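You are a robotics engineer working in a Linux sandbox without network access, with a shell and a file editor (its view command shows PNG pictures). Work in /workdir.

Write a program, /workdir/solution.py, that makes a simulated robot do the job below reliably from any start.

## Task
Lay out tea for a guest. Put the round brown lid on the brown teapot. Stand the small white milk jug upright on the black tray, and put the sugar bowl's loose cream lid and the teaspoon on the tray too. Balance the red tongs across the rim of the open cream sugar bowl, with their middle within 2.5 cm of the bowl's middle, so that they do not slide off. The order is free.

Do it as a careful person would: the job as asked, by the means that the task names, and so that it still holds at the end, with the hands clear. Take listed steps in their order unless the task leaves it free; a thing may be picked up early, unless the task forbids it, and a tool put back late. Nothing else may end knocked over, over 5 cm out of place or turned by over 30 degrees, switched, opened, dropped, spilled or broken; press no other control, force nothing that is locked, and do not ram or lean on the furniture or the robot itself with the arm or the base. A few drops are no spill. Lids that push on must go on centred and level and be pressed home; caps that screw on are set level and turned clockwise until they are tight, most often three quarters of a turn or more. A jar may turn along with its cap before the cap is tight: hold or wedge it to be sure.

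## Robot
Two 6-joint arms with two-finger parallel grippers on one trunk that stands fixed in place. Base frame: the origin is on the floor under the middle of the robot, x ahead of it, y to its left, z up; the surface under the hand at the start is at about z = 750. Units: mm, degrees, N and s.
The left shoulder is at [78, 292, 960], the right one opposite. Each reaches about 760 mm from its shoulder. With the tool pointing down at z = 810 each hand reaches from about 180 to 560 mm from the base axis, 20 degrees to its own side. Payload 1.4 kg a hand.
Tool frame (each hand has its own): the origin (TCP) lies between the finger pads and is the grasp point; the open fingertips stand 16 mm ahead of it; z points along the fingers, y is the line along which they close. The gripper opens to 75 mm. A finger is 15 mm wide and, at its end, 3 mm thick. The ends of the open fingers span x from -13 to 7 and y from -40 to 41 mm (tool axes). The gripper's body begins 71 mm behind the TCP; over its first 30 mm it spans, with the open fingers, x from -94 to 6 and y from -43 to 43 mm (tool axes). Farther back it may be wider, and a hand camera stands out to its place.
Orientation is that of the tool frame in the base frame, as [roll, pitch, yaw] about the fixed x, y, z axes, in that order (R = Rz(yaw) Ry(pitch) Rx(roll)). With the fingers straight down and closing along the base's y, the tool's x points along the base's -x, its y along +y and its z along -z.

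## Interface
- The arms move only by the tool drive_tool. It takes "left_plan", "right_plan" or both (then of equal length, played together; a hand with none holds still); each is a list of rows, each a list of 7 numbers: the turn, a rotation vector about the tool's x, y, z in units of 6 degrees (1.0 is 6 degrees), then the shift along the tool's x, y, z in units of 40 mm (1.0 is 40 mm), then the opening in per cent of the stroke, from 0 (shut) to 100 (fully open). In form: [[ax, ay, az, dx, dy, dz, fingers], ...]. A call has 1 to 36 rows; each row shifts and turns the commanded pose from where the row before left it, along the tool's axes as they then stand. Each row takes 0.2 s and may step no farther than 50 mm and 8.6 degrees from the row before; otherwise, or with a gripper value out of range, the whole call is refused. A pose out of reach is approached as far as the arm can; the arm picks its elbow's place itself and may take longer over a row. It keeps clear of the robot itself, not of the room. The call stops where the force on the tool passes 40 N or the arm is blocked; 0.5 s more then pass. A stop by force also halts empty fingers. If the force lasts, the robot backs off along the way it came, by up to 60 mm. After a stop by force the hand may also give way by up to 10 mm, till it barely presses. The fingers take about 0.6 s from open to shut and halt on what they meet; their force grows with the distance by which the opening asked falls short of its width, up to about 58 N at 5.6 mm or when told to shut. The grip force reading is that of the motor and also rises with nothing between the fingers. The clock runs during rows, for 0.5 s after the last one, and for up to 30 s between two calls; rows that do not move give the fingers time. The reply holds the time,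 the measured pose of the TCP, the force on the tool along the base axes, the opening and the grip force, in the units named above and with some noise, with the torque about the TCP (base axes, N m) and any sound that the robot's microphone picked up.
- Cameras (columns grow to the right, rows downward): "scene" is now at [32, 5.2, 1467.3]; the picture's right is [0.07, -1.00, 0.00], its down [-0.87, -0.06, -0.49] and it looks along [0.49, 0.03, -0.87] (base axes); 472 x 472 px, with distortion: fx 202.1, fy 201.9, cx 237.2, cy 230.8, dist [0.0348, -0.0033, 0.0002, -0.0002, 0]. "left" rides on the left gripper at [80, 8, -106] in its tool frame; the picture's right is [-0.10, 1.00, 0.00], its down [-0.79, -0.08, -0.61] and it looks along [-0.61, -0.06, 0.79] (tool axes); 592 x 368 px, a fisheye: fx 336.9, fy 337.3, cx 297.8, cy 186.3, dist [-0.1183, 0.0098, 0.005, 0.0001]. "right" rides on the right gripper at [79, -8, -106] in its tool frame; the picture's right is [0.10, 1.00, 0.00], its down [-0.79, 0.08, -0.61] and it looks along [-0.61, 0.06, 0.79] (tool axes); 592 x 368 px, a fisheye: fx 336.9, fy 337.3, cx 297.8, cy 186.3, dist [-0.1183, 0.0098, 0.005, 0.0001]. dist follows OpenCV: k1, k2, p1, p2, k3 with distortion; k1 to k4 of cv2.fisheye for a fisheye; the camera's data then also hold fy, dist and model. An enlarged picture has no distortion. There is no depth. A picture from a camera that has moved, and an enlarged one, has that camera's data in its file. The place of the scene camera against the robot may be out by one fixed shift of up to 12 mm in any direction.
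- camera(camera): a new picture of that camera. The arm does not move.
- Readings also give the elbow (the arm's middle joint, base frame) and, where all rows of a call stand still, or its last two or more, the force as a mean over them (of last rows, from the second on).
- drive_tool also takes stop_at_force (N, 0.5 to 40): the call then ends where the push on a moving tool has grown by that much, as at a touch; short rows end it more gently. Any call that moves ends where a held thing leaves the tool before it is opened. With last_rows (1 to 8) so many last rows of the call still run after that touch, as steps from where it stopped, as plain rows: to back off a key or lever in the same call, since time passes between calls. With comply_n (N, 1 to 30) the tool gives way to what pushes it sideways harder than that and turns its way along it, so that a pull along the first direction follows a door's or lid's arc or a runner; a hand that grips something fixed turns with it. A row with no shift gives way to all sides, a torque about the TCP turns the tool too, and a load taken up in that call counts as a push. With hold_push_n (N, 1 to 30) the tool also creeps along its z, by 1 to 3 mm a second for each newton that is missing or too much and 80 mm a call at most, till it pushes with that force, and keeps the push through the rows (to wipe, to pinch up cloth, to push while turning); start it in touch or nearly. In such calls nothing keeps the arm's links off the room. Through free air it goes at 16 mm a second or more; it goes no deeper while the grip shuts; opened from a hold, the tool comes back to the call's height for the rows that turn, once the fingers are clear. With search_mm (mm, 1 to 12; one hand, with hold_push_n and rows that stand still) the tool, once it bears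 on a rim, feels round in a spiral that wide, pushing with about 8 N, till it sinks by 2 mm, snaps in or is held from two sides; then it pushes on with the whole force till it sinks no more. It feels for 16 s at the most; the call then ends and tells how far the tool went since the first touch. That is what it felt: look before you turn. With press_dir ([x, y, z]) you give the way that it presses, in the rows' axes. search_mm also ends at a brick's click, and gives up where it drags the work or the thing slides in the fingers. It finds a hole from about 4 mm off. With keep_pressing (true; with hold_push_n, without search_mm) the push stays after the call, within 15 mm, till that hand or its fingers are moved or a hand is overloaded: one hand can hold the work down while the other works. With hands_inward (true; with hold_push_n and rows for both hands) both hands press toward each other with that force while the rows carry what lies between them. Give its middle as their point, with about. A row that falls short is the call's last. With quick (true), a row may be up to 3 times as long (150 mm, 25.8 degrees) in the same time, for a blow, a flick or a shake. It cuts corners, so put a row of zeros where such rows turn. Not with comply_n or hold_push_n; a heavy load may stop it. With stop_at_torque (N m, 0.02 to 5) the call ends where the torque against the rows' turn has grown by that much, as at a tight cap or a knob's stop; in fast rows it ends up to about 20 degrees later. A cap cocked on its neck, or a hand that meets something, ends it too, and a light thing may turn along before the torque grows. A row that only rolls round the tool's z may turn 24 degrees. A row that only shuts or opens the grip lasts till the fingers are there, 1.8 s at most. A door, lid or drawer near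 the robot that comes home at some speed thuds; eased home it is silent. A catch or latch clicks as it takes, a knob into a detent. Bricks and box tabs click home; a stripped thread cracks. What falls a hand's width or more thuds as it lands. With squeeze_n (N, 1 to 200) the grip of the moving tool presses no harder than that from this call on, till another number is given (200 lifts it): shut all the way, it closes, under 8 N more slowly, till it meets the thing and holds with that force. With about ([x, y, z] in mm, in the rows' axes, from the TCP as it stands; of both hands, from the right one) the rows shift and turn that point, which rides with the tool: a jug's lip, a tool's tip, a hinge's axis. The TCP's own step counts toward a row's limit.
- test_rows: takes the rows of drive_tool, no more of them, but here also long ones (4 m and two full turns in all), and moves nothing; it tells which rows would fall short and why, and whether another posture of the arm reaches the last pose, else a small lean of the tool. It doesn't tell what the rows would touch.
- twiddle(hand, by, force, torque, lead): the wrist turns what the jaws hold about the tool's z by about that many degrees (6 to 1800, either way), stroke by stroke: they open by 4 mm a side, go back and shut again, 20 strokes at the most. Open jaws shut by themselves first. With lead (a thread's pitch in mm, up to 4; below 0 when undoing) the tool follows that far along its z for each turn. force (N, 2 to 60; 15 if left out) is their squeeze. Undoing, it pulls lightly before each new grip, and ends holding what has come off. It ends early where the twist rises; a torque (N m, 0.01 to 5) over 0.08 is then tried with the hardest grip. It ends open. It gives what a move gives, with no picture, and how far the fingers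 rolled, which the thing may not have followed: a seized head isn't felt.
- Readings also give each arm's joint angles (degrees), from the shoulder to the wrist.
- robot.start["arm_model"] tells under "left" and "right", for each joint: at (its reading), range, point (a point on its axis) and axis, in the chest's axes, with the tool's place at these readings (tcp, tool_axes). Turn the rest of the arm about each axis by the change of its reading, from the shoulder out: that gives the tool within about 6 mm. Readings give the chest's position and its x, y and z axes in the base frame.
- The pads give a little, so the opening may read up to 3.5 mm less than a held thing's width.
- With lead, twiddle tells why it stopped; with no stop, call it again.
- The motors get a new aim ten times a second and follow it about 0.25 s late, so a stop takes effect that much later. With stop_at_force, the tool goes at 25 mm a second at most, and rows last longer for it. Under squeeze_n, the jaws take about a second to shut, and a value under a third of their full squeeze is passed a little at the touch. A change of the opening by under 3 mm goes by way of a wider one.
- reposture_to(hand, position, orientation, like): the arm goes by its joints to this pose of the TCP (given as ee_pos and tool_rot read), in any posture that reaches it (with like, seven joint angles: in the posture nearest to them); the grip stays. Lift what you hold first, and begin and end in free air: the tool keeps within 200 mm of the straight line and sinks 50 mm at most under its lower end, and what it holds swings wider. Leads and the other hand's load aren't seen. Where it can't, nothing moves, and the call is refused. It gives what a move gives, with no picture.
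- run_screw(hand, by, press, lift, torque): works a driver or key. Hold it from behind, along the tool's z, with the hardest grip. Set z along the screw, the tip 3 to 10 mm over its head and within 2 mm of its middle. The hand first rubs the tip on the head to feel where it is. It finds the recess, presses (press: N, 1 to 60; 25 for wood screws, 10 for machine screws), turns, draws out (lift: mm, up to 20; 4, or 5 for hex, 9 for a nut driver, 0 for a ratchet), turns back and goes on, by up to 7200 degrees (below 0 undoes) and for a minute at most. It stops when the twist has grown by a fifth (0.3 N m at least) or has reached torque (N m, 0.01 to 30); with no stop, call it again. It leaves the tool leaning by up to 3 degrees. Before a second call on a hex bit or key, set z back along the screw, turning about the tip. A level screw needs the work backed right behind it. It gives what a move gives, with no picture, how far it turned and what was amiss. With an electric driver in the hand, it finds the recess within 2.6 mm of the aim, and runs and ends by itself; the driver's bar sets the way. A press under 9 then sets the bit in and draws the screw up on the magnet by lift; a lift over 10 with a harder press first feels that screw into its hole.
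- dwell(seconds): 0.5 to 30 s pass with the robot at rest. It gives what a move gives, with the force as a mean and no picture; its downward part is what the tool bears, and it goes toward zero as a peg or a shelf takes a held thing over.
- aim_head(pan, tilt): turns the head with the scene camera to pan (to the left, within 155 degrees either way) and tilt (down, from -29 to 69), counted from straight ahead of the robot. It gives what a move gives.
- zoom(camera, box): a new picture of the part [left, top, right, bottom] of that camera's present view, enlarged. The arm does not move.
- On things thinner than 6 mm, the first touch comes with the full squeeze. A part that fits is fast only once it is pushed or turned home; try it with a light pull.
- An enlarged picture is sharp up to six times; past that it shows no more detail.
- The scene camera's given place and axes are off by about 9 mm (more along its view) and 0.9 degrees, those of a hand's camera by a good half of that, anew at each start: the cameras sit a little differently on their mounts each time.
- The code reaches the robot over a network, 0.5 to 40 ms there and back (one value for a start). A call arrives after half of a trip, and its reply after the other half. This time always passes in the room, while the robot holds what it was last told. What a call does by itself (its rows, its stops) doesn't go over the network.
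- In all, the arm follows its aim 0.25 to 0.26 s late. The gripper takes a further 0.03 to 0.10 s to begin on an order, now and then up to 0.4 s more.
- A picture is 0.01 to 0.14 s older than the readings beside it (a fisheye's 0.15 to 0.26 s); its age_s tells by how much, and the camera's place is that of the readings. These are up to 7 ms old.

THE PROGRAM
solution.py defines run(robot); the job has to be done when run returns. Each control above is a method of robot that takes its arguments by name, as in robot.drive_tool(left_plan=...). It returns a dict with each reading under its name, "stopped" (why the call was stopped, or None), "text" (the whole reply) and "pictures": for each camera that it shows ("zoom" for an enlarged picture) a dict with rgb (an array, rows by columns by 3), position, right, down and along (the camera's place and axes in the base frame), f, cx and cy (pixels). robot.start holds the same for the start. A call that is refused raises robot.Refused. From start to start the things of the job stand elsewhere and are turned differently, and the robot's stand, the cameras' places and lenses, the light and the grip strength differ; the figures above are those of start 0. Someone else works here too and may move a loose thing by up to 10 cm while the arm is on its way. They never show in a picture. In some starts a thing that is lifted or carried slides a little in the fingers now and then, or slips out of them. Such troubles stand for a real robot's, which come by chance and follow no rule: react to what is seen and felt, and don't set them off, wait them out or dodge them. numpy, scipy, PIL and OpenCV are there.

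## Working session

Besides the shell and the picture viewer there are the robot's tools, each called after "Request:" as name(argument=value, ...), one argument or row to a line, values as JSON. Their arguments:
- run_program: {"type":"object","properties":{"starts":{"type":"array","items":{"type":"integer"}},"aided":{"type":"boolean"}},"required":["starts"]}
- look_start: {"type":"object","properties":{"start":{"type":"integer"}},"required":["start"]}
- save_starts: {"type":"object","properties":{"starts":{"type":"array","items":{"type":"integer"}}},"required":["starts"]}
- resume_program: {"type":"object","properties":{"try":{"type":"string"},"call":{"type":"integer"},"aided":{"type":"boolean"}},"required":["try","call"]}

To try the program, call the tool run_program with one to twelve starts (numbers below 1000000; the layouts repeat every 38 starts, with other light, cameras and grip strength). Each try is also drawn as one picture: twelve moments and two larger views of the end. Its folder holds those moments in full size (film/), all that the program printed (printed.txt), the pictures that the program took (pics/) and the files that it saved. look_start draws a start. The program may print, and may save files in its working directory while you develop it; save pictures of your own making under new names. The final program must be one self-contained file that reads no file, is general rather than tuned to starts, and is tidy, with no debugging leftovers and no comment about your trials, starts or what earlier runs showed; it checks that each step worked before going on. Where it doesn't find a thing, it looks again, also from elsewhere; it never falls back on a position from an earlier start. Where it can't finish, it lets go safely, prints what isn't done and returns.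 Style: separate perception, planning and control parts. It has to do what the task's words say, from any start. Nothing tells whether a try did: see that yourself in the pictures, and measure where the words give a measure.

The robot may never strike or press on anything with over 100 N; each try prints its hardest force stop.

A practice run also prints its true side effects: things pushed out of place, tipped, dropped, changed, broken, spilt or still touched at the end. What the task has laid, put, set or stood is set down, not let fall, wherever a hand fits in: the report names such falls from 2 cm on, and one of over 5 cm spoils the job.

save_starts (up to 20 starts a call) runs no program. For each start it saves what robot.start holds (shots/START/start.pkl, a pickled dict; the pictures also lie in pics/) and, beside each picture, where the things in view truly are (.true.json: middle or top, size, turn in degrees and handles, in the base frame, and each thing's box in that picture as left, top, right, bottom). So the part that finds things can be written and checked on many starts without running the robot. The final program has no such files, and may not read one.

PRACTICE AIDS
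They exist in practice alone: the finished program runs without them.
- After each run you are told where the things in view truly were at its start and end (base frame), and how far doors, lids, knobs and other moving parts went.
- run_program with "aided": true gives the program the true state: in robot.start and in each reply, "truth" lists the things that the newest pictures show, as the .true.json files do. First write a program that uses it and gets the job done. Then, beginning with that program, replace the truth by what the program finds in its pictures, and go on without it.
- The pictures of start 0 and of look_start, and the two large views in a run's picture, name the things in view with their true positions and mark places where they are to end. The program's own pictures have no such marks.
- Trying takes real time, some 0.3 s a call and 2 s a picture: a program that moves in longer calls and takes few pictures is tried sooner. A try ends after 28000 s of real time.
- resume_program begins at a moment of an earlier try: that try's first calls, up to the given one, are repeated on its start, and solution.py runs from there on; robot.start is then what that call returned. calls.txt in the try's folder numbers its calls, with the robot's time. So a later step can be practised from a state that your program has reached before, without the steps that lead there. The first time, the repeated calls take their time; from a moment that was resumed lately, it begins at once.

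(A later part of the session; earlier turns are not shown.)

```bash
cd /workdir; sed -n 860,1330p solution.py
```

```text
    yaws = np.arange(0.0, 360.0, 3.0)
    return yaws[YAW_STENCILS[name].score(plan, standing(*place), np.zeros((1, 3)), yaws).argmax()]


# ---- The gripper in its own camera ----

def hide_gripper(view, mount, gap):
    """Mark the fingers, the gripper's body and the lens's dark corners as not valid in a hand view."""
    own = view.seen_from(mount)
    height, width = view.valid.shape
    mask = np.zeros((height, width), np.uint8)
    body = np.concatenate([line((x, -70, -62), (x, 70, -62), 9) for x in (7, -94)])
    for part in (finger_points(gap, -1), finger_points(gap, 1), body):
        cv2.fillConvexPoly(mask, cv2.convexHull(np.round(own.project(part)).astype(np.int32)), 1)
    u, v = np.meshgrid(np.arange(width), np.arange(height))
    view.valid = (cv2.dilate(mask, np.ones((7, 7))) == 0) & (np.hypot(u - view.centre[0], v - view.centre[1]) < 315)


def find_mount(views, mount):
    """The camera's place in tool axes, from where the open fingertips show in several of its pictures."""
    brightest = np.max([view.rgb.mean(2) for view in views], 0)
    own = views[0].seen_from(mount)
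    across, offsets = [], []
    for apex in FINGER_APEXES:
        corner = own.project(apex) - 36
        grid = corner + np.stack(np.meshgrid(np.arange(0, 72, 0.25), np.arange(0, 84, 0.25)), -1)
        patch = sample(brightest, grid)
        dark = patch < (np.percentile(patch, 4) + np.percentile(patch, 70)) / 2
        labels = cv2.connectedComponents(dark.astype(np.uint8))[1]
        finger = labels == np.argmax(np.bincount(labels[-1][dark[-1]], minlength=2))
        top = np.argmax(finger.any(1))
        ray = own.rays(vec(grid[top:top + 4][finger[top:top + 4]][:, 0].mean(), grid[top, 0, 1]))[0]
        across.append(np.eye(3) - np.outer(ray, ray))
        offsets.append(across[-1] @ apex)
    place = np.linalg.lstsq(np.concatenate(across), np.concatenate(offsets), rcond=None)[0]
    miss = np.linalg.norm(np.concatenate(across) @ place - np.concatenate(offsets))
    return Pose(place, mount.R) if miss < 2.0 and np.linalg.norm(place - mount.p) < 28 else None


# ---- The whole desk ----

# The height at which each thing that may stand on the tray shows best.
SEEN_AT = {JUG: 98.6, BOWL_LID: 8.0, POT_LID: 8.0, SPOON: 8.0, TONGS: 17.0}


def at_level(view, name, pose, z):
    """The pose of a thing seen at `pose` if it truly stands at height z."""
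    x, y, _ = view.at_height(view.project(pose.apply(SEEN_AT[name] * UP)), z + SEEN_AT[name])[0]
    return Pose(vec(x, y, z), pose.R)


def still_at(plan, name, guess, reach=12, before=()):
    """The pose of a round thing that a plan view shows near a guess, or None."""
    seen = guess and not has_fallen(name, guess) and sight_close(plan, name, guess, reach, 0.0, 0.0, before)
    return standing(*seen.pose.p) if seen and seen.support > 0.55 else None


def find_teapot(plan, known):
    """The teapot's pose and whether its lid is on it; the pose is None if it isn't found."""
    if pose := find_round(plan, TEAPOT):
        return pose, False
    blobs = peaks(plan.layer('brown', 25), 2, 90)
    guesses = [standing(*plan.at_height(pixel, DESK + 55)[0, :2]) for pixel in blobs]
    for guess in filter(None, [known] + guesses):
        lid = lid_on(guess)
        pose = still_at(plan, POT_LID, lid, 20) or still_at(plan, TEAPOT, guess, 20, [(POT_LID, lid)])
        if pose and has_colour(plan, POT_LID, lid_on(teapot := standing(*pose.p[:2])), 8):
            return teapot, True
    return None, False


def desk_outline(plan):
    """The convex outline, in pixels, of the largest desk-coloured patch of a plan view."""
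    grey = (np.abs(plan.layer('red')) < 0.12) & (np.abs(plan.layer('blue')) < 0.2)
    plain = cv2.erode((plan.valid & grey & (plan.layer('light') > -0.45)).astype(np.uint8), np.ones((7, 7)))
    patches = cv2.findContours(plain, cv2.RETR_EXTERNAL, cv2.CHAIN_APPROX_SIMPLE)[0]
    return cv2.convexHull(max(patches, key=cv2.contourArea, default=np.zeros((1, 1, 2), np.int32)))


def misses_at(pose, doubts):
    """How often a close look has shown a place to be empty."""
    return sum(span(pose.p - place) < 25 for place in doubts)


def find_spoon(plan, things, known, doubts, least):
    """The likeliest spoon that scores at least `least`, or None.

    It lies on the desk or the tray, clear of the other things, with like ground on both sides. The place
    where it last was speaks for it; the places in `doubts`, which a close look has shown empty, against it.
    """
    others, desk, best = obstacles(things, TRAY), desk_outline(plan), None
    found = STENCILS[SPOON].search(plan, DESK, np.arange(0, 360, 5.0), count=10)
    if known:
        found.append(STENCILS[SPOON].refine(plan, at_level(plan, SPOON, known, DESK), 20, 12))
    for pose, score in found:
        ground = [np.nan_to_num(plan.values('light', pose.apply(line((-60, y, 0), (10, y, 0), 15)))) for y in (-10, 10)]
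        score -= 0.3 * min(abs(np.median(ground[0] - ground[1])), 1)
        score += 0.15 * bool(known and span(pose.p - known.p) < 25)
        score -= 0.2 * misses_at(pose, doubts)
        lies = (cv2.pointPolygonTest(desk, plan.project(pose.p).tolist(), True) > 8
                or (TRAY in things and on_tray(things[TRAY], pose.p)))
        if score > least and lies and clearance(pose.apply(line((-60, 0, 0), (60, 0, 0), 13)), others) > -2:
            best, least = pose, score
    return best


def rest_spoon(plan, pose, tray):
    """The pose of a spoon that was found as if it lay on the desk, though it may lie on the tray or over its rim."""
    found = []
    for balance in (-5.5, 25.5):
        guess = pose
        for reach in (16, 6):
            guess, score = STENCILS[SPOON].refine(plan, spoon_at_rest(guess, tray, balance), reach, 8)
        found.append((score, guess))
    return max(found, key=lambda item: item[0])[1]


def find_tray(plan, known):
    """The likeliest tray, or None; the place where it last was speaks for it."""
    found = [(score + 0.15 * bool(known and span(pose.p - known.p) < 25), pose)
             for pose, score in STENCILS[TRAY].search(plan, DESK, np.arange(0, 180, 4.0), shrink=4)]
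    score, pose = max(found, key=lambda item: item[0])
    return pose if score > 0.55 else None


def find_tongs(plan, things):
    pose, score = STENCILS[TONGS].search(plan, DESK, np.arange(0, 360, 7.5))[0]
    if score < 0.35:
        return None
    raised = at_level(plan, TONGS, pose, DESK + TONGS_SEAT)
    if BOWL in things and span(raised.p - things[BOWL].p) < 55:
        pose, score = STENCILS[TONGS].refine(plan, raised, 12, 5)
    return pose


def jug_votes(plan, pose, shifts, spread):
    """How well a plan view bears out the jug's outlines, with china between its flanks, for each shift of a pose."""
    points, normals = flank_contour(FLANKS[JUG], pose.local(plan.pose.p))
    if len(points) < 20:
        return np.zeros(len(shifts))
    flanks = pose.apply(points) + shifts[:, None]
    inside, outside = (sample(plan.layer('china'), plan.project(flanks + by * normals @ pose.R.T)) for by in (-7, 5))
    edges = weighted_mean(plan, plan.layer('edges', spread), flanks, edge_weights(plan, pose, points, normals))
    return 0.2 * np.mean(inside - outside, -1) + 0.4 * edges + 0.4 * agreement(plan, JUG, pose, (), shifts, spread)


def find_fallen_jug(plan, things, doubts):
    """The pose of a jug that lies or, less likely, leans on its handle; or None. Its x axis points down."""
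    others = [plan.project(rim_centre(name, things[name])) for name in (RIMS.keys() - {JUG}) & things.keys()]
    shifts = block(np.arange(-36, 37, 4), np.arange(-36, 37, 4), [0])
    axes = [yawed(yaw) @ turn([0, tilt, 0]) for yaw in range(0, 360, 12) for tilt in (42, 76, JUG_TILT)]
    best, least = None, 0.52
    for pixel in peaks(plan.layer('china', 14) - plan.layer('china', 45), 6, 60):
        guesses = [Pose(plan.at_height(pixel, DESK + 42)[0] - R @ JUG_BELLY, R) for R in axes]
        votes = np.array([jug_votes(plan, guess, shifts, 2.0) for guess in guesses])
        for i in np.argsort(-votes.max(1))[:5]:
            pose = fit_round(plan, JUG, guesses[i].shifted(shifts[votes[i].argmax()]), 2.0, 8.0, True).pose
            score = jug_votes(plan, pose, np.zeros((1, 3)), 0.7)[0] - 0.06 * (pose.R[2, 2] > 0.5)
            apart = all(span(other - plan.project(pose.apply(JUG_BELLY))) > 45 for other in others)
            if score > least and apart and not misses_at(pose, doubts):
                best, least = pose, score
    return best


def read_desk(plan, known, doubts, least):
    """The poses of all things of the job that a plan view shows; `known` tells where they last were."""
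    things, plain = {}, plan.without('scarlet')
    if tray := find_tray(plan, known.get(TRAY)):
        things[TRAY] = tray
    for name in (BOWL, JUG, BOWL_LID):
        others = [pose for other, pose in things.items() if pose and other != TRAY]
        things[name] = still_at(plain, name, known.get(name)) or find_round(plain, name, others)
    things[TEAPOT], covered = find_teapot(plan, known.get(TEAPOT))
    things[POT_LID] = lid_on(things[TEAPOT]) if covered else find_round(plan, POT_LID)
    things = {name: pose for name, pose in things.items() if pose}
    for name in YAW_STENCILS.keys() & things.keys():
        things[name] = standing(*things[name].p, find_yaw(plan, name, things[name].p))
    if (JUG not in things or misses_at(things[JUG], doubts)) and (jug := find_fallen_jug(plan, things, doubts)):
        things[JUG] = jug
    if tongs := find_tongs(plan, things):
        things[TONGS] = tongs
    if spoon := find_spoon(plan, things, known.get(SPOON), doubts, least):
        things[SPOON] = rest_spoon(plan, spoon, tray) if tray else spoon
    for name in (SEEN_AT.keys() - {SPOON}) & things.keys():
        if tray and things[name].p[2] < TRAY_FLOOR and on_tray(tray, things[name].p):
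            things[name] = at_level(plan, name, things[name], TRAY_FLOOR)
    return things


def bare_places(plan):
    """Places on the near part of the desk round which a plan view shows nothing but the desk."""
    places = block(np.arange(300, 541, 30), np.arange(-150, 301, 30), [DESK])
    patch = np.r_[25 * ROUND[::6], 50 * ROUND[::3], 75 * ROUND[::2]] + places[:, None]
    limits = {'light': 0.6, 'red': 0.12, 'blue': 0.2}
    odd = sum(np.abs(plan.values(layer, patch)) > limit for layer, limit in limits.items())
    return places[(odd > 0).mean(1) < 0.05]


# ---- Close looks ----

def sight_tipped(view, name, place, reach):
    """A lid that may lie askew, as on the edge of the teapot's opening or on another thing."""
    guesses = [standing(*place)] + [Pose(place + 4 * UP, turn(16 * axis)) for axis in ROUND[::9]]
    return max((sight_close(view, name, guess, reach, 4.0, 4.0) for guess in guesses), key=lambda seen: seen.support)


def close_plan(view, name, guess):
    """A hand view of a flat thing, redrawn as if from above."""
    x, y, z = guess.p
    plan = plan_view([view], view.pose.p, (x - 130, x + 130), (y - 130, y + 130), z=z + SEEN_AT[name])
    plan.valid = cv2.erode(plan.valid.astype(np.uint8), np.ones((5, 5))) > 0
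    return plan


def locate(view, name, things, reach, before=()):
    """The pose of a thing within about `reach` mm of its known place in a hand view, or None."""
    guess = things[name]
    if support_of(name, guess.p[2]) == TEAPOT:
        seen = sight_tipped(view, name, lid_on(things[TEAPOT]).p, 12)
        return seen.pose if seen.support > 0.35 else None
    if has_fallen(name, guess):
        seen = sight_close(view, name, guess, reach, 6.0, 6.0)
        return seen.pose if seen.support > 0.35 else None
    if name in RIMS:
        view = view.without('scarlet')
        seen = sight_close(view, name, guess, reach, 4.0, 0.5, before)
        pose = guess.shifted(rim_centre(name, seen.pose) - rim_centre(name, guess))
        if name in LIDS and seen.support < 0.7:
            tipped = sight_tipped(view, name, guess.p, reach)
            if tipped.support > max(seen.support + 0.12, 0.55):
                return tipped.pose
        return pose if seen.support > 0.45 else None
    swing = reach / (7 if lies_flat(guess) else 3)
    pose, score = STENCILS[name].refine(close_plan(view, name, guess), guess, reach, swing)
    return pose if score > (0.4 if name == SPOON else 0.3) else None


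def tongs_on_side(view, guess):
    """The pose of the tongs if a hand view shows them standing on one arm, or else None."""
    pose, score = TONGS_ON_SIDE.refine(close_plan(view, TONGS, guess), guess, 30, 10)
    return pose if score > 0.5 else None


def grazing_error(tool):
    """How much nearer the teapot's opening seems than it is, where a flat hand sees it nearly edge on."""
    return 7 * ramp(np.degrees(np.arcsin(-tool.R[2, 0])), 46, 61)


def lid_is_seated(view, teapot):
    """Whether a hand view shows the lid level and, across the line of sight, where it sits on the teapot."""
    lid = sight_tipped(view, POT_LID, lid_on(teapot).p, 12)
    pot = sight_close(view, TEAPOT, teapot, 10, 3.0, 0.5, [(POT_LID, lid.pose)])
    centre = rim_centre(POT_LID, lid.pose)
    off = np.cross(centre - rim_centre(POT_LID, lid_on(pot.pose)), unit(centre - view.pose.p))
    tilt = np.degrees(np.arccos(lid.pose.R[2, 2]))
    return bool(lid.support > 0.35 and tilt < 4 and tilt + np.linalg.norm(off) < 7)


def tray_is_at(view, tray, place, before):
    """Whether the tray's sides near a place are where expected, as far as the things in `before` leave them in view."""
    brightness = blur(view.rgb.mean(2), 2)
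    for outward in heading(vec(0, 90, 180, 270)):
        edge = (outward + np.linspace(-0.8, 0.8, 17)[:, None] * np.cross(UP, outward)) * [*TRAY_HALF, 0]
        probes = tray.apply(edge + vec(-20 * outward + 10 * UP, 20 * outward, 20 * outward + 20 * UP)[:, None])
        pixels = view.project(probes)
        shown = view.shows(pixels).all(0) & (span(tray.apply(edge) - place) < 150)
        shown &= clearance(probes[1][:, None], ROBOT_BASE) > 15
        for other in before:
            shown &= ~hidden_by(*other, view.pose.p, probes.reshape(-1, 3), 4.0).reshape(3, -1).any(0)
        inside, *outside = sample(brightness, pixels)[:, shown]
        if shown.sum() > 4 and np.mean(np.max(outside, 0) > 1.5 * inside + 8) < 0.3:
            return False
    return True


# ---- Things in the hand; views and poses are in tool axes ----

def pivoted(held, angle):
    """A held thing's pose once it has turned between the pads."""
    R = turn([0, angle, 0])
    return Pose(PAD - R @ PAD, R) @ held


def round_in_hand(view, name, held):
    """How a round thing sits in the hand now, turned or slid down; as before if the view doesn't tell.

    A rim fits a slight tilt nearly as well as none, so a turn must fit clearly better to be believed. The jug's rim
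    shows almost edge on and says least about its tilt.
    """
    def caution(turn):
        return 0.02 * turn if name == JUG else 0.06 * ramp(turn, 0, 4) + 0.002 * turn

    reach, rise = (6, 2.0) if name == JUG else (10, 5.0)
    slides, leans = ((0, 7, 14, 21), [0.5]) if name == JUG else ([0], (0.5, 5.0))
    rated = [(agreement(view, name, held)[0] + 0.04, held)]
    for angle, slide, lean in zip(*combinations(np.arange(-24, 25, 8), slides, leans)):
        seen = sight_close(view, name, pivoted(held.shifted(-slide * held.R[:, 2]), angle), reach, rise, lean)
        if seen.support > 0.45:
            rated.append((seen.support - caution(seen.pose.angle_to(held)) - 0.005 * slide, seen.pose))
    return max(rated, key=lambda item: item[0])[1]


def tongs_in_hand(view, first, held):
    """How the squeezed tongs sit in the hand now, given the view and their pose from when they were grasped."""
    def red_along(view, pose):
        pixels = view.project(pose.apply(strip))
        red = sample(view.layer('red, not brown'), pixels).max(0)
        return np.where(pixels[..., 1].min(0) > 0, red, np.nan)

    def slid(angle, x, z):
        return pivoted(held, angle).shifted(vec(x, 0, z))

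    strip = block(np.arange(-120, 121, 1.5), np.arange(-12, 13, 2), [18]).reshape(13, -1, 3)
    red, best = red_along(first, held), np.zeros(3)
    for step in (3, 1):
        slides = best + step * block(np.arange(-12, 13), np.arange(-4, 5), np.arange(-2, 4))
        misfits = vec(*[np.nanmean((red_along(view, slid(*slide)) - red) ** 2) for slide in slides])
        best = slides[np.argmin(misfits + slides**2 @ [2e-5, 1e-4, 2e-4])]
    return slid(*best)


# ======================================================================================
# Calibration
# ======================================================================================

# An arm's errors: six joint zeros, sag at shoulder, elbow and wrist, and the camera's turn on its mount.
ARM_MEAN = vec(0, 0, 0, 0, 0, 0, 0.25, 0.1, 0.5, -0.25, -0.3, 0)
ARM_SPREAD = vec(0.9, 1.1, 1.5, 2.2, 1.3, 3.2, 0.2, 0.2, 0.35, 0.5, 0.4, 0.3)
HEAD_SPREAD = vec(12, 12, 15, 1, 1, 1)
PLAY = 0.25


@dataclass
class ArmModel:
    """Maps the motors' reading of a hand's pose to where the hand truly is, and back."""
    hand: str
    mount: Pose = None
    errors: np.ndarray = field(default_factory=ARM_MEAN.copy)

    def true(self, reading):
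        joints = joints_for(self.hand, reading.p, reading.R)[0]
        levers = np.sin(np.radians(np.cumsum(joints[1:4]))) * [UPPER_ARM, FOREARM[0], 150]
        sag = self.errors[6:9] * np.cumsum(levers[::-1])[::-1] / [400, 300, 100]
        return pose_at(self.hand, joints + self.errors[:6] + np.r_[0, sag, 0, 0])

    def reading_for(self, true):
        reading = true
        for _ in range(5):
            reached = self.true(reading)
            reading = Pose(reading.p + true.p - reached.p, true.R @ reached.R.T @ reading.R)
        return reading

    def camera(self, reading):
        tips, R = FINGER_APEXES.mean(0), turn(self.errors[9:])
        return self.true(reading) @ Pose(tips - R @ tips, R) @ self.mount


@dataclass
class Look:
    """A hand camera's picture with the hand's reading."""
    hand: str
    reading: Pose
    view: View


def corrected(pose, errors):
    return Pose(pose.p + errors[:3], turn(errors[3:]) @ pose.R)


def rough_turn(looks, arm, things):
    """The turn of a hand camera, in its own axes, that brings most expected rims onto rims in its pictures."""
    reach, steps = 90, np.arange(-11, 11.1, 0.7)
    turns = np.stack(np.meshgrid(steps, steps, np.arange(-8, 8.1, 2)), -1).reshape(-1, 3)
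    matrices = Rotation.from_rotvec(turns, degrees=True).as_matrix()
    score = -0.002 * (turns**2).sum(1)
    for look in looks:
        view = look.view.seen_from(arm.camera(look.reading))
        for name, pose in things.items():
            centre = rim_centre(name, pose)
            if np.abs(view.project(centre) - view.centre).max() < 330 and np.linalg.norm(centre - view.pose.p) < 560:
                votes = cv2.dilate(np.maximum(rim_votes(view, name, pose, reach) - 0.3, 0), np.ones((15, 15)))
                shifts = view.project(view.pose.apply(view.pose.local(centre) @ matrices)) - view.project(centre)
                score = score + sample(np.pad(blur(votes, 3), 1), shifts + reach + 1)
    return turns[score.argmax()]


def sight_near(view, name, guess, reach, rise=20.0, lean=0.0):
    """Find a round thing within `reach` pixels of where it is expected; None if it isn't in view."""
    centre = rim_centre(name, guess)
    if view.shows(outline(view, RIMS[name][0], guess)[0]).mean() < 0.3:
        return None
    shift = peaks(rim_votes(view, name, guess, reach), 1, 1)[0] - reach
    there = view.pose.p + view.rays(view.project(centre) + shift)[0] * np.linalg.norm(centre - view.pose.p)
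    return fit_round(view, name, guess.shifted(there - centre), rise, lean)


def miss_in_sigmas(expected, measured, focal):
    """Differences between two points in a camera's axes, scaled by how well a rim's centre is measured."""
    distance = np.linalg.norm(measured)
    along = (expected - measured) @ measured / distance
    return np.r_[(expected - measured - along * measured / distance) * focal / distance / 0.7, along / distance / 0.015]


class Calibration:
    """Corrects the head camera and both arms, so that all cameras agree on where the round things stand."""

    def __init__(self, plan, things):
        self.head = np.zeros(6)
        self.arms = {hand: ArmModel(hand) for hand in HANDS}
        self.plan_pose = plan.pose
        self.landmarks = {name: plan.pose.local(rim_centre(name, pose)) for name, pose in things.items()}
        self.matches = []

    def things(self, head):
        camera, found = corrected(self.plan_pose, head), {}
        for name, seen in self.landmarks.items():
            ray = camera.R @ seen
            x, y, _ = camera.p + ray * (DESK + RIMS[name][0].height - camera.p[2]) / ray[2]
            found[name] = standing(x, y)
        return found

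    def match(self, looks, turns, reach):
        self.matches = []
        for index, look in enumerate(looks):
            camera = self.arms[look.hand].camera(look.reading)
            view = look.view.seen_from(Pose(camera.p, camera.R @ turn(turns[look.hand])))
            for name, pose in self.things(self.head).items():
                near = np.linalg.norm(pose.p - camera.p) < 600
                seen = near and sight_near(view, name, pose, reach, lean=0.5 if reach < 15 else 4.0)
                if seen and seen.support > 0.5:
                    self.matches.append((index, name, view.pose.local(rim_centre(name, seen.pose))))

    def adjust(self, looks):
        """Least squares over all errors; each look may also have a little play of its own."""
        def unpack(x):
            arms = {hand: replace(self.arms[hand], errors=ARM_MEAN + ARM_SPREAD * part)
                    for hand, part in zip(HANDS, np.split(x[6:6 + 2 * len(ARM_MEAN)], 2))}
            return x[:6] * HEAD_SPREAD, arms, x[6 + 2 * len(ARM_MEAN):].reshape(-1, 3) * PLAY

        def misses(x):
            head, arms, play = unpack(x)
            things = self.things(head)
            cameras = [corrected(arms[look.hand].camera(look.reading), np.r_[0, 0, 0, own])
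                       for look, own in zip(looks, play)]
            return np.array([miss_in_sigmas(cameras[i].local(rim_centre(name, things[name])), seen,
                                            looks[i].view.focal[0]) for i, name, seen in self.matches]).reshape(-1, 4)

        x = np.zeros(6 + 2 * len(ARM_MEAN) + 3 * len(looks))
        for tolerance in (1000, 30, 10, 4, 3, 3):
            miss = misses(x)
            slope = np.stack([(misses(x + 0.01 * e) - miss).ravel() / 0.01 for e in np.eye(len(x))], 1)
            weight = np.repeat(1 / (1 + (miss**2).sum(1) / tolerance**2), 4)
            x -= np.linalg.solve(slope.T * weight @ slope + np.eye(len(x)), slope.T @ (weight * miss.ravel()) + x)
        self.head, self.arms, _ = unpack(x)
        return np.linalg.norm(misses(x), axis=1)

    def solve(self, looks):
        """Returns, for each hand, how many rims in its looks agree with the result."""
        turns = {hand: rough_turn([look for look in looks if look.hand == hand], arm, self.things(self.head))
                 for hand, arm in self.arms.items()}
        for reach in (22, 12, 5):
            self.match(looks, turns, reach)
            misses = self.adjust(looks)
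            turns = dict.fromkeys(HANDS, np.zeros(3))
        agreed = [looks[match[0]].hand for match, miss in zip(self.matches, misses) if miss < 4]
        return {hand: agreed.count(hand) for hand in HANDS}


# ======================================================================================
# Planning
# ======================================================================================
```

```bash
cd /workdir; sed -n 1330,1885p solution.py
```

```text
# ======================================================================================

HOVER = 45.0
JOINT_RANGE = np.array([(-110, 110), (-88, 118), (14, 175), (-88, 88), (-88, 88), (-118, 118)], float)


@dataclass(frozen=True)
class Grip:
    """How to take a thing: the point between the pads, the opening to come with, and the width when held."""
    point: tuple
    gap: float
    held: tuple
    best_pitch: float
    across: bool = False
    skews: tuple = (0,)
    slides: tuple = (0,)


GRIPS = {
    POT_LID: Grip((0, 0, 33), 50, (12, 22), 32),
    BOWL_LID: Grip((0, 0, 30), 50, (12, 22), 25),
    JUG: Grip((0, 0, 78), 75, (52, 68), 25),
    SPOON: Grip((-4, 0, 8), 36, (1, 11), 10, True, (-20, -10, 0, 10, 20), (-45, -30, -15, 0, 8)),
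    TONGS: Grip((-2, 0, 14), 60, (8, 42), 10, True, (-8, 0, 8), (-55, -38, -20, -10, 0, 8)),
}


def placed(points, p, R):
    return np.einsum('...ij,nj->...ni', R, points) + p[..., None, :]


def strain(hand, p, R, reserve=5.0):
    """A cost that grows as poses near the limits of the arm, and is infinite within `reserve` mm or degrees of them."""
    joints, spare = joints_for(hand, p, R)
    margin = np.minimum(joints - JOINT_RANGE[:, 0], JOINT_RANGE[:, 1] - joints).min(-1)
    cost = 3 * ramp(spare, 22, 4) + 3 * ramp(margin, 18, 6) + (joints[..., 4] / 45) ** 2 + (joints[..., 5] / 90) ** 2
    return np.where(np.minimum(spare, margin) > reserve, cost, np.inf)


def within_reach(hand, pose):
    return joints_for(hand, pose.p, pose.R)[1] > 0


def drawn_in(hand, pose):
    """The pose, brought nearer to the shoulder if the arm would have to stretch fully for it."""
    lack = max(4 - joints_for(hand, pose.p, pose.R)[1], 0)
    return pose.shifted(lack * unit(level(SHOULDERS[hand] - pose.p)))


def crowding(gaps):
    return np.where(gaps > 3, 12 * ramp(gaps, 24, 3) ** 2, np.inf)


def reach_costs(hand, p, R):
    """The strain of coming straight down to each pose."""
    return np.maximum(strain(hand, p, R), strain(hand, p + HOVER * UP, R))


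def hand_costs(name, p, R, support, things, load=np.zeros((0, 3))):
    """The cost of the open hand's nearness to the desk and the things, with the points of its load."""
    body = hand_points(GRIPS[name].gap)
    upper = placed(body[body[:, 2] < -15], p, R)
    costs = crowding(clearance(placed(np.r_[body, load], p, R), obstacles(things, name, support)))
    costs += crowding(upper[:, body[body[:, 2] < -15, 2] < -30, 2].min(-1) - DESK)
    return costs + crowding(clearance(upper, solids_of(support, things[support]))) if support in things else costs


def grasps(name, things):
    """All ways to take a thing as (cost, hand, tool pose), cheapest first."""
    grip, pose, found = GRIPS[name], things[name], []
    own_yaw, support, fallen = yaw_of(pose), support_of(name, pose.p[2]), has_fallen(name, pose)
    for hand in HANDS:
        if grip.across or fallen:
            skew, pitch, along, flip = combinations(grip.skews, np.arange(-45, 61, 5), grip.slides, (0, 180))
            yaw, costs = own_yaw + flip + skew, (skew / 12) ** 2 + (along / 20) ** 2
        else:
            swing, pitch, along, costs = combinations(np.arange(-90, 91, 10), np.arange(10, 66, 5), [0], [0])
            yaw = bearing(pose.p - SHOULDERS[hand]) + swing
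        R = pointing(yaw, pitch)
        p = pose.apply(grip.point + along[:, None] * [1, 0, 0]) - R @ PAD
        costs = costs + ((pitch - grip.best_pitch) / 20) ** 2 + reach_costs(hand, p, R)
        if name == JUG:
            costs[np.abs(np.sin(np.radians(yaw - own_yaw))) > 0.8] = np.inf
        p, R, costs = (a[np.isfinite(costs)] for a in (p, R, costs))
        costs += hand_costs(name, p, R, support, things)
        if name == JUG and not fallen:
            gaps = clearance(placed(hand_points(grip.held[1]), p, R), solids_of(JUG, pose, JUG_HANDLE_AND_SPOUT))
            costs += crowding(gaps + 2) / 2
        found += [(costs[i], hand, Pose(p[i], R[i])) for i in np.flatnonzero(np.isfinite(costs))]
    return sorted(found, key=lambda item: item[0])


def gripped(name, tool, pose):
    """Where a thing sits in the tool's axes once the fingers have centred it and turned a long one along them."""
    if GRIPS[name].across:
        pad, spin = tool.apply(PAD), yawed(wrap(2 * (bearing(tool.R[:, 1]) - 90 - bearing(pose.R[:, 0]))) / 2)
        pose = Pose(pad + spin @ (pose.p - pad), spin @ pose.R)
    held = tool.inverse() @ pose
    return held.shifted(vec(0, -held.apply(GRIPS[name].point)[1], 0))


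def moved_along(grasp, name, old, new):
    """The same grasp for a thing that is at `new` instead of `old`."""
    point, spin = GRIPS[name].point, yawed(yaw_of(new) - yaw_of(old))
    return Pose(new.apply(point) + spin @ (grasp.p - old.apply(point)), spin @ grasp.R)


@dataclass
class Seats:
    """Places where a point of a thing may be set down, what each costs, and how far the thing leans back there.

    `swing` is the hand's yaw against the line from its shoulder, where that isn't free.
    """
    places: np.ndarray
    costs: np.ndarray
    point: tuple = (0, 0, 0)
    leans: np.ndarray = 0.0
    swing: float = None


GOALS = {POT_LID: TEAPOT, BOWL_LID: TRAY, SPOON: TRAY, JUG: TRAY, TONGS: BOWL}
TRAY_PLACES = {JUG: vec(25, -90, 0), BOWL_LID: vec(-30, 110, 0), SPOON: vec(0, 15, 0)}
HANDY_PLACE = vec(420, 0, DESK)
# A flatter hand reaches farther, so the lid may come to a far teapot with its near edge down.
LID_LEANS = vec(0, 9)


def final_seats(name, things):
    goal = things[GOALS[name]]
    if name == POT_LID:
        raised = RIMS[POT_LID][0].radius * np.sin(np.radians(LID_LEANS))
        return Seats(lid_on(goal).p + raised[:, None] * UP, 1.6 * LID_LEANS, leans=LID_LEANS)
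    if name == TONGS:
        return Seats(goal.p[None] + TONGS_SEAT * UP, np.zeros(1), TONGS_MIDDLE)
    places = goal.apply(block(np.arange(-120, 121, 20), np.arange(-72, 73, 18), [TRAY_FLOOR - DESK]))
    return Seats(places, (span(places - goal.p - TRAY_PLACES[name]) / 90) ** 2)


def handy_seats(name, things, bare):
    """Sets of places on the bare desk, best where both hands reach with ease.

    A fallen jug whose mouth points away from the robot can't be turned upright; it is laid down again turned aside.
    """
    costs = (span(bare - HANDY_PLACE) / 70) ** 2
    if has_fallen(name, things[name]):
        return [Seats(bare + JUG_BELLY, costs, JUG_BELLY, lean * JUG_TILT, swing)
                for lean, swing in ((1, None), (-1, -105), (-1, -90), (-1, 90), (-1, 105))]
    return [Seats(bare, costs)]


def placings(name, hand, held, seats, things):
    """Ways to set down a thing that sits at `held` in the tool's axes, as (cost, its pose), cheapest first."""
    places, upright = seats.places, held.R.T
    swings = [seats.swing] if seats.swing else np.arange(-90, 91, 10.0 if len(places) < 10 else 22.5)
    yaws = bearing(places - SHOULDERS[hand])[:, None] + swings
    angles = np.c_[yaws.ravel(), -np.repeat(seats.leans + np.zeros(len(places)), len(swings))]
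    R = Rotation.from_euler('ZY', angles, degrees=True).as_matrix() @ yawed(90 - bearing(upright[:, 1])) @ upright
    p = np.repeat(places, len(swings), 0) - R @ held.apply(seats.point)
    costs = np.repeat(seats.costs, len(swings)) + reach_costs(hand, p, R)
    order = np.argsort(costs)[:min(250, np.isfinite(costs).sum())]
    p, R, costs = p[order], R[order], costs[order]
    costs += hand_costs(name, p, R, support_of(name, places[0, 2]), things, held.apply(underside(name)))
    return [(costs[i], Pose(p[i], R[i]) @ held) for i in np.argsort(costs) if np.isfinite(costs[i])]


def sweep(hand, start, goal, bulge, count):
    """Poses from start to goal round the shoulder, bulging outward by so many mm; the wrist stays unwound."""
    ends = []
    for pose in (start, goal):
        arm, yaw = pose.p - SHOULDERS[hand], bearing(pose.R[:, 1]) - 90
        ends.append(np.r_[bearing(arm), span(arm), pose.p[2], wrap(yaw - bearing(arm))])
    share = np.linspace(0, 1, count)
    angle, radius, z, yaw = (ends[0] + share[:, None] * (ends[1] - ends[0])).T
    p = level(SHOULDERS[hand]) + (radius + bulge * np.sin(np.pi * share))[:, None] * heading(angle) + z[:, None] * UP
    first, last = (yawed(-end[0] - end[3]) @ pose.R for end, pose in zip(ends, (start, goal)))
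    tilts = Rotation.from_rotvec(share[:, None] * rotvec_of(last @ first.T), degrees=True).as_matrix() @ first
    return p, Rotation.from_euler('z', (angle + yaw)[:, None], degrees=True).as_matrix() @ tilts


def route(hand, start, goal, body, solids, margin):
    """The lowest way between two poses that keeps `margin` above everything: (cost, poses), or None."""
    ways = []
    for bulge in (0, -50, 50, -110, -180):
        p, R = sweep(hand, start, goal, bulge, 25)
        beside, above = beside_and_above(placed(body, p, R), solids)
        leeway = np.minimum(span(p - start.p), span(p - goal.p))[:, None, None] / 2 + 4
        lift = np.where(beside < np.minimum(margin, leeway), margin - above, 0).max((1, 2)).clip(0)
        run = np.r_[0, np.cumsum(span(np.diff(p, axis=0)) + 2)]
        lift = (lift - np.maximum(np.abs(run - run[:, None]) - 15, 0)).max(1)
        p = p + lift[:, None] * UP
        cost = (run[-1] + np.trapezoid(lift, run) / 15) / 250
        if np.isfinite(strain(hand, p, R, 10.0 if bulge > 0 else 1.0)[int(lift[0] < 10):]).all():
            ways.append((cost, [Pose(*pose) for pose in zip(p, R)] + [goal]))
    return min(ways, key=lambda way: way[0], default=None)


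@dataclass
class Move:
    """Take a thing with one hand at `grasp` and set it down on one of the seats."""
    cost: float
    name: str
    hand: str
    grasp: Pose
    seats: Seats
    goal: Pose
    final: bool = True


LIFT = 28.0


def plan_carry(name, hand, start, held, seats, things):
    """The cheapest way to bring a held thing over a seat: (cost, the thing's pose there, tool poses), or None."""
    body = np.r_[hand_points(GRIPS[name].held[1]), held.apply(underside(name))]
    solids = np.r_[obstacles(things, name), DESK_TOP]
    for cost, goal in placings(name, hand, held, seats, things)[:4]:
        if way := route(hand, start, (goal @ held.inverse()).shifted(LIFT * UP), body, solids, 20):
            return cost + way[0], goal, way[1]
    return None


def plan_move(name, seats, things, failed):
    """The cheapest move of a thing to one of the seats, or None; grasps like those of failed moves cost more."""
    def with_failures(cost, hand, grasp):
        return cost + 3 * sum(move.name == name and move.grasp.angle_to(grasp) < 12 for move in failed), hand, grasp

    best, tried = None, set()
    for cost, hand, grasp in sorted((with_failures(*item) for item in grasps(name, things)), key=lambda item: item[0]):
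        held = gripped(name, grasp, things[name])
        kind = (hand, round(grasp.R[2, 0], 2)) + (() if name in LIDS else (round(held.R[1, 0] * 2), held.R[0, 0] > 0))
        if best and cost + 1.5 > best.cost:
            break
        if kind not in tried and (carry := plan_carry(name, hand, grasp.shifted(LIFT * UP), held, seats, things)):
            if not best or cost + carry[0] < best.cost:
                best = Move(cost + carry[0], name, hand, grasp, seats, carry[1])
        tried.add(kind)
    return best


def choose_move(todo, things, bare, failed):
    """The first easy move, or else the easiest; a thing that can't well go straight to its goal is first put handy."""
    moves = []
    for name in todo:
        if move := plan_move(name, final_seats(name, things), things, failed):
            moves.append(move)
            if move.cost < 9:
                return move
    for name in todo:
        for seats in handy_seats(name, things, bare):
            if move := len(bare) and plan_move(name, seats, things, failed):
                if then := plan_move(name, final_seats(name, things), {**things, name: move.goal}, failed):
                    moves.append(replace(move, cost=max(move.cost, then.cost) + 3, final=False))
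    return min(moves, key=lambda move: move.cost, default=None)


def plan_tipping(grasp, pose, things):
    """Tool poses that straddle the upper arm of tongs on their side and push it over to where there is more room."""
    start = Pose(pose.apply(vec(5, 0, 34)) - grasp.R @ PAD, grasp.R)
    pushes = np.outer([45, -45], pose.R[:, 1])
    room = clearance(start.apply(hand_points(GRIPS[TONGS].gap)) + pushes[:, None], obstacles(things, TONGS))
    return [start.shifted(share * pushes[room.argmax()]) for share in np.linspace(0, 1, 4)] if room.max() > 3 else []


def is_done(name, things):
    """Whether a thing is where the job wants it."""
    if name not in things or GOALS[name] not in things or has_fallen(name, things[name]):
        return False
    pose, goal = things[name], things[GOALS[name]]
    if GOALS[name] == TRAY:
        return on_tray(goal, pose.apply(underside(name) * (0.8 if name == SPOON else 0.6)))
    middle = pose.apply(TONGS_MIDDLE) if name == TONGS else pose.p
    return bool(support_of(name, pose.p[2])) and span(middle - goal.p) < 16


def first_look_pose(name, hand, grasp, things):
    """A pose over a grasp from which to check the thing; a little farther back where there is room, to see more."""
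    over = grasp.shifted((HOVER + 10 * (name == JUG)) * UP)
    back = over.shifted(-30 * ramp(grasp.R[2, 0], -0.3, -0.6) * unit(level(grasp.R[:, 2])))
    room = clearance(back.apply(hand_points(GRIPS[name].gap)), obstacles(things)) > 22
    return back if room and np.isfinite(strain(hand, back.p, back.R)) else over


def look_pose(hand, mount, style, things):
    """The pose of a style (pitch, swing, height) from which a hand's camera has most rims in clear view."""
    pitch, swing, z = style
    rims = np.array([rim_centre(name, pose) for name, pose in things.items()])
    best = None
    for angle in np.arange(-45, 56, 5.0) * (1 if hand == 'right' else -1):
        for radius in range(300, 561, 20):
            pose = Pose(level(SHOULDERS[hand]) + radius * heading(angle) + z * UP, pointing(angle + swing, pitch))
            seen = (pose @ mount).local(rims)
            distance = np.linalg.norm(seen, axis=1)
            u, v = np.degrees(np.arctan2(seen[:, :2].T, seen[:, 2]))
            clear = np.maximum(ramp(v, 2, -6), ramp(np.abs(u), 14, 6) * ramp(v, 20, 12))
            score = (clear * ramp(v, -32, -22) * ramp(np.abs(u), 52, 40) * ramp(distance, 600, 300)).sum()
            score -= 0.2 * strain(hand, pose.p, pose.R)
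            if best is None or score > best[0]:
                best = score, pose
    return best[1]


# ======================================================================================
# Control
# ======================================================================================

class Setback(Exception):
    """A step did not go as planned; the desk is to be looked at afresh."""


class Hindrance(Setback):
    """A hand did not get where it was sent."""


class Motors:
    """Turns paths into drive rows and keeps track of what each hand was last told; poses are motor readings."""

    def __init__(self, robot):
        self.robot = robot
        self.state = robot.start
        self.aim = {hand: self.reading(hand) for hand in HANDS}
        self.opening = dict.fromkeys(HANDS, FULL_GAP)

    def reading(self, hand):
        R = Rotation.from_euler('xyz', self.state[hand + '_tool_rot'], degrees=True).as_matrix()
        return Pose(vec(*self.state[hand + '_ee_pos']), R)

    def gap(self, hand):
        return self.state[hand + '_finger_gap']

    def give(self, hand):
        """How far the hand is from its command."""
        return self.reading(hand).p - self.aim[hand].p

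    def row(self, change, opening):
        return [*(rotvec_of(change.R) / 6).tolist(), *(change.p / 40).tolist(), 100 * min(opening / FULL_GAP, 1.0)]

    def rows(self, hand, path, step):
        rows, now = [], self.aim[hand]
        for goal in path:
            count = max(np.linalg.norm(goal.p - now.p) / step, now.angle_to(goal) / min(7.5, step / 3), 1)
            for left in range(int(np.ceil(count)), 0, -1):
                after = now.toward(goal, 1 / left)
                rows.append(self.row(now.inverse() @ after, self.opening[hand]))
                now = after
        return rows

    def drive(self, paths, step=40.0, **options):
        """Move hands through poses, at most `step` mm a row. True if nothing cut the move short."""
        plans = {hand: self.rows(hand, path, step) for hand, path in paths.items()}
        length = max(map(len, plans.values()))
        for hand, rows in plans.items():
            rows += [self.row(STILL, self.opening[hand])] * (length - len(rows))
        for first in range(0, length, 36):
            self.state = self.robot.drive_tool(**{hand + '_plan': rows[first:first + 36]
                                                  for hand, rows in plans.items()}, **options)
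            if self.state['stopped'] or 'short by' in self.state['text']:
                self.aim.update({hand: self.reading(hand) for hand in paths})
                return False
        self.aim.update({hand: path[-1] for hand, path in paths.items()})
        return True

    def shut(self, hand, force):
        self.opening[hand] = 0.0
        self.drive({hand: [self.aim[hand]]}, squeeze_n=force)

    def open(self, hand, gap):
        """Open the fingers gently, so that a springy thing doesn't jump."""
        gaps = np.r_[np.linspace(self.gap(hand) + 4, gap, 5), gap]
        self.opening[hand] = gap
        self.state = self.robot.drive_tool(**{hand + '_plan': [self.row(STILL, float(g)) for g in gaps]})

    def wait(self, seconds=0.5):
        self.state = self.robot.dwell(seconds=seconds)


# How far friction alone may hold a sinking hand above its command.
FREE_GIVE = 12.0
PARKED = {'left': Pose(vec(220, 480, 1000), pointing(45, 0)), 'right': Pose(vec(220, -480, 1000), pointing(-45, 0))}


class Arm:
    """One arm, moved in true coordinates. `load` names the thing it holds, and `held` is its pose in tool axes."""

    def __init__(self, motors, hand):
        self.motors, self.hand = motors, hand
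        self.model = ArmModel(hand)
        self.load = self.held = self.grip = None

    def where(self):
        return self.model.true(self.motors.reading(self.hand))

    def drive(self, path, step, **options):
        whole = self.motors.drive({self.hand: path}, step, **options)
        self.check_load()
        return whole

    def holds_well(self):
        return self.grip.held[0] < self.motors.gap(self.hand) < self.grip.held[1]

    def holds_anything(self):
        self.motors.wait(1.5)
        return bool(self.load) or (self.motors.opening[self.hand] == 0 and self.motors.gap(self.hand) > 2)

    def check_load(self):
        if self.load and not self.holds_well():
            self.load = None
            raise Setback('the fingers have lost their hold')

    def follow(self, path, step):
        """Move through poses, allowing for as much sag as the arm has now."""
        sag = max(-self.motors.give(self.hand)[2], 0) * bool(self.load)
        if not self.drive([self.model.reading_for(pose).shifted(sag * UP) for pose in path], step):
            raise Hindrance('the %s arm was stopped' % self.hand)

    def swing(self, reading):
        """Go round the shoulder to a pose, high above the things."""
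        p, R = sweep(self.hand, self.motors.aim[self.hand], reading, 0, 7)
        self.drive([Pose(*pose) for pose in zip(p[1:], R[1:])], 40)

    def travel(self, goal, things):
        """Move the empty hand to a place over a pose; where its reach allows, higher than anything may stand."""
        for solids in (np.r_[obstacles(things), ANYWHERE], obstacles(things)):
            if way := route(self.hand, self.where(), goal, hand_points(FULL_GAP), solids, 35):
                return self.follow(way[1][:-1:2], 45)
        raise Hindrance('there is no way for the %s hand' % self.hand)

    def withdraw(self, things):
        try:
            self.travel(self.model.true(PARKED[self.hand]), things)
        except Hindrance:
            now = self.motors.reading(self.hand)
            inward = unit(level(SHOULDERS[self.hand] - now.p))
            self.drive([now.shifted(max(950 - now.p[2], 0) * (UP + 0.4 * inward))], 20)
            self.swing(PARKED[self.hand])

    def nudge(self, want, down, gain=0.7):
        """One small step down that also steers towards a reading. Returns how far the hand sank."""
        now, aim = self.motors.reading(self.hand), self.motors.aim[self.hand]
        twist = turn(0.7 * gain * rotvec_of(want.R @ now.R.T))
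        step = Pose(aim.p + gain * level(want.p - now.p) - down * UP, twist @ aim.R)
        if span(aim.p - now.p) > 25 or not self.drive([step], 15):
            raise Hindrance('the %s hand met something' % self.hand)
        return now.p[2] - self.motors.reading(self.hand).p[2]

    def approach(self, goal, tolerance, step):
        """Get over a pose and to its height in small steps, making up for the joints' give as it shows.

        The joints are soft, so a touch shows as the hand falling behind its command.
        """
        want, behind = self.model.reading_for(goal), -6.0
        if not within_reach(self.hand, want):
            raise Hindrance('the %s hand does not reach that far' % self.hand)
        for _ in range(30):
            miss = self.motors.reading(self.hand).p - want.p
            stuck = behind > 11 and self.motors.give(self.hand)[2] > FREE_GIVE
            if stuck or (span(miss) < tolerance and -3 < miss[2] < 1.5 * tolerance):
                break
            down = np.clip(0.8 * miss[2], -step, step * (span(miss) < 2 * tolerance + 1))
            sunk = self.nudge(want, down)
            behind = 0.0 if sunk > down / 2 > 1 else max(behind + down - max(sunk, 0), -6)
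        if np.linalg.norm(self.motors.reading(self.hand).p - want.p) > 2 * tolerance + 5:
            raise Hindrance('the %s hand could not get there' % self.hand)

    def creep(self, goal, step=4.0, deepest=18.0):
        """Lower the hand, steered over a pose, till it bears lightly on something. Returns its height over the pose.

        Friction too holds the hand back for a moment, so it has to fall further behind where no touch is expected.
        """
        want, behind = self.model.reading_for(goal), -6.0
        for _ in range(80):
            above, give = self.motors.reading(self.hand).p[2] - want.p[2], self.motors.give(self.hand)
            touches = behind > 4 if above < 5 else behind > 9 and give[2] > FREE_GIVE
            if touches or span(give) > 16 or above < -deepest:
                break
            sunk = self.nudge(want, step, 0.7 * (behind < 4))
            behind = 0.0 if sunk > step / 2 else behind + step - sunk
        return self.where().p[2] - goal.p[2]

    def relax(self):
        """Stop pressing, without moving."""
        now, aim = self.motors.reading(self.hand), self.motors.aim[self.hand]
        self.drive([Pose(vec(*now.p[:2], max(aim.p[2], now.p[2])), aim.R)], 15)

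    def slide(self, by):
        """Shift the hand sideways as far as that takes no force to speak of."""
        self.relax()
        want = self.motors.reading(self.hand).shifted(by)
        for _ in range(4):
            self.nudge(want, 0)

    def rise(self, by):
        """Go straight up: steered at first, while the joints' friction turns round and things are still near."""
        goal = self.where().shifted(by * UP)
        with suppress(Hindrance):
            self.approach(self.where().shifted(min(by, 24) * UP), 4, 7)
        rest = max(goal.p[2] - self.where().p[2], 0)
        self.drive([drawn_in(self.hand, self.motors.aim[self.hand].shifted(rest * UP))], 15)

    def grasp(self, name, pose):
        self.grip, self.held = GRIPS[name], gripped(name, self.where(), pose)
        self.motors.shut(self.hand, 55 if has_fallen(name, pose) else 30)
        if not self.holds_well():
            self.let_go()
            raise Setback('the fingers have not taken a proper hold')
        self.load = name

    def let_go(self):
        self.load = None
        self.relax()
        self.motors.open(self.hand, self.grip.gap)


# Middles and half widths of the enlarged pictures that cover the desk.
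TILES = [(310, y, 215) for y in (-390, -90, 210, 510)] + [(640, y, 225) for y in (-300, 0, 280, 540)]
DESK_AREA = (178, 900), (-560, 720)


class Cameras:
    """Takes pictures and turns them into views from where the cameras truly are."""

    def __init__(self, robot, motors):
        self.robot, self.motors = robot, motors
        self.head = np.zeros(6)
        self.mounts = {hand: motors.reading(hand).inverse() @ View(robot.start['pictures'][hand]).pose
                       for hand in HANDS}

    def desk(self):
        """A plan view of the whole desk from the head."""
        whole = View(self.robot.camera(camera='scene')['pictures']['scene'])
        views, size = [whole], vec(*whole.rgb.shape[1::-1])
        for x, y, half in TILES:
            half *= whole.focal[0] / np.linalg.norm(vec(x, y, DESK) - whole.pose.p)
            middle = np.clip(whole.project(vec(x, y, DESK)), half + 1, size - half - 1)
            box = np.r_[middle - half, middle + half].tolist()
            views.append(View(self.robot.zoom(camera='scene', box=box)['pictures']['zoom']))
            match_exposure(views[-1], whole)
        camera = corrected(whole.pose, self.head)
        return plan_view([view.seen_from(camera) for view in views], camera.p, *DESK_AREA)

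    def raw_look(self, hand):
        self.motors.wait()
        return Look(hand, self.motors.reading(hand), View(self.robot.camera(camera=hand)['pictures'][hand]))

    def look(self, arm):
        look = self.raw_look(arm.hand)
        hide_gripper(look.view, arm.model.mount, self.motors.gap(arm.hand))
        return look.view.seen_from(arm.model.camera(look.reading))


def in_tool_axes(view, arm):
    return view.seen_from(arm.where().inverse() @ view.pose)


# ======================================================================================
# The job
# ======================================================================================
```

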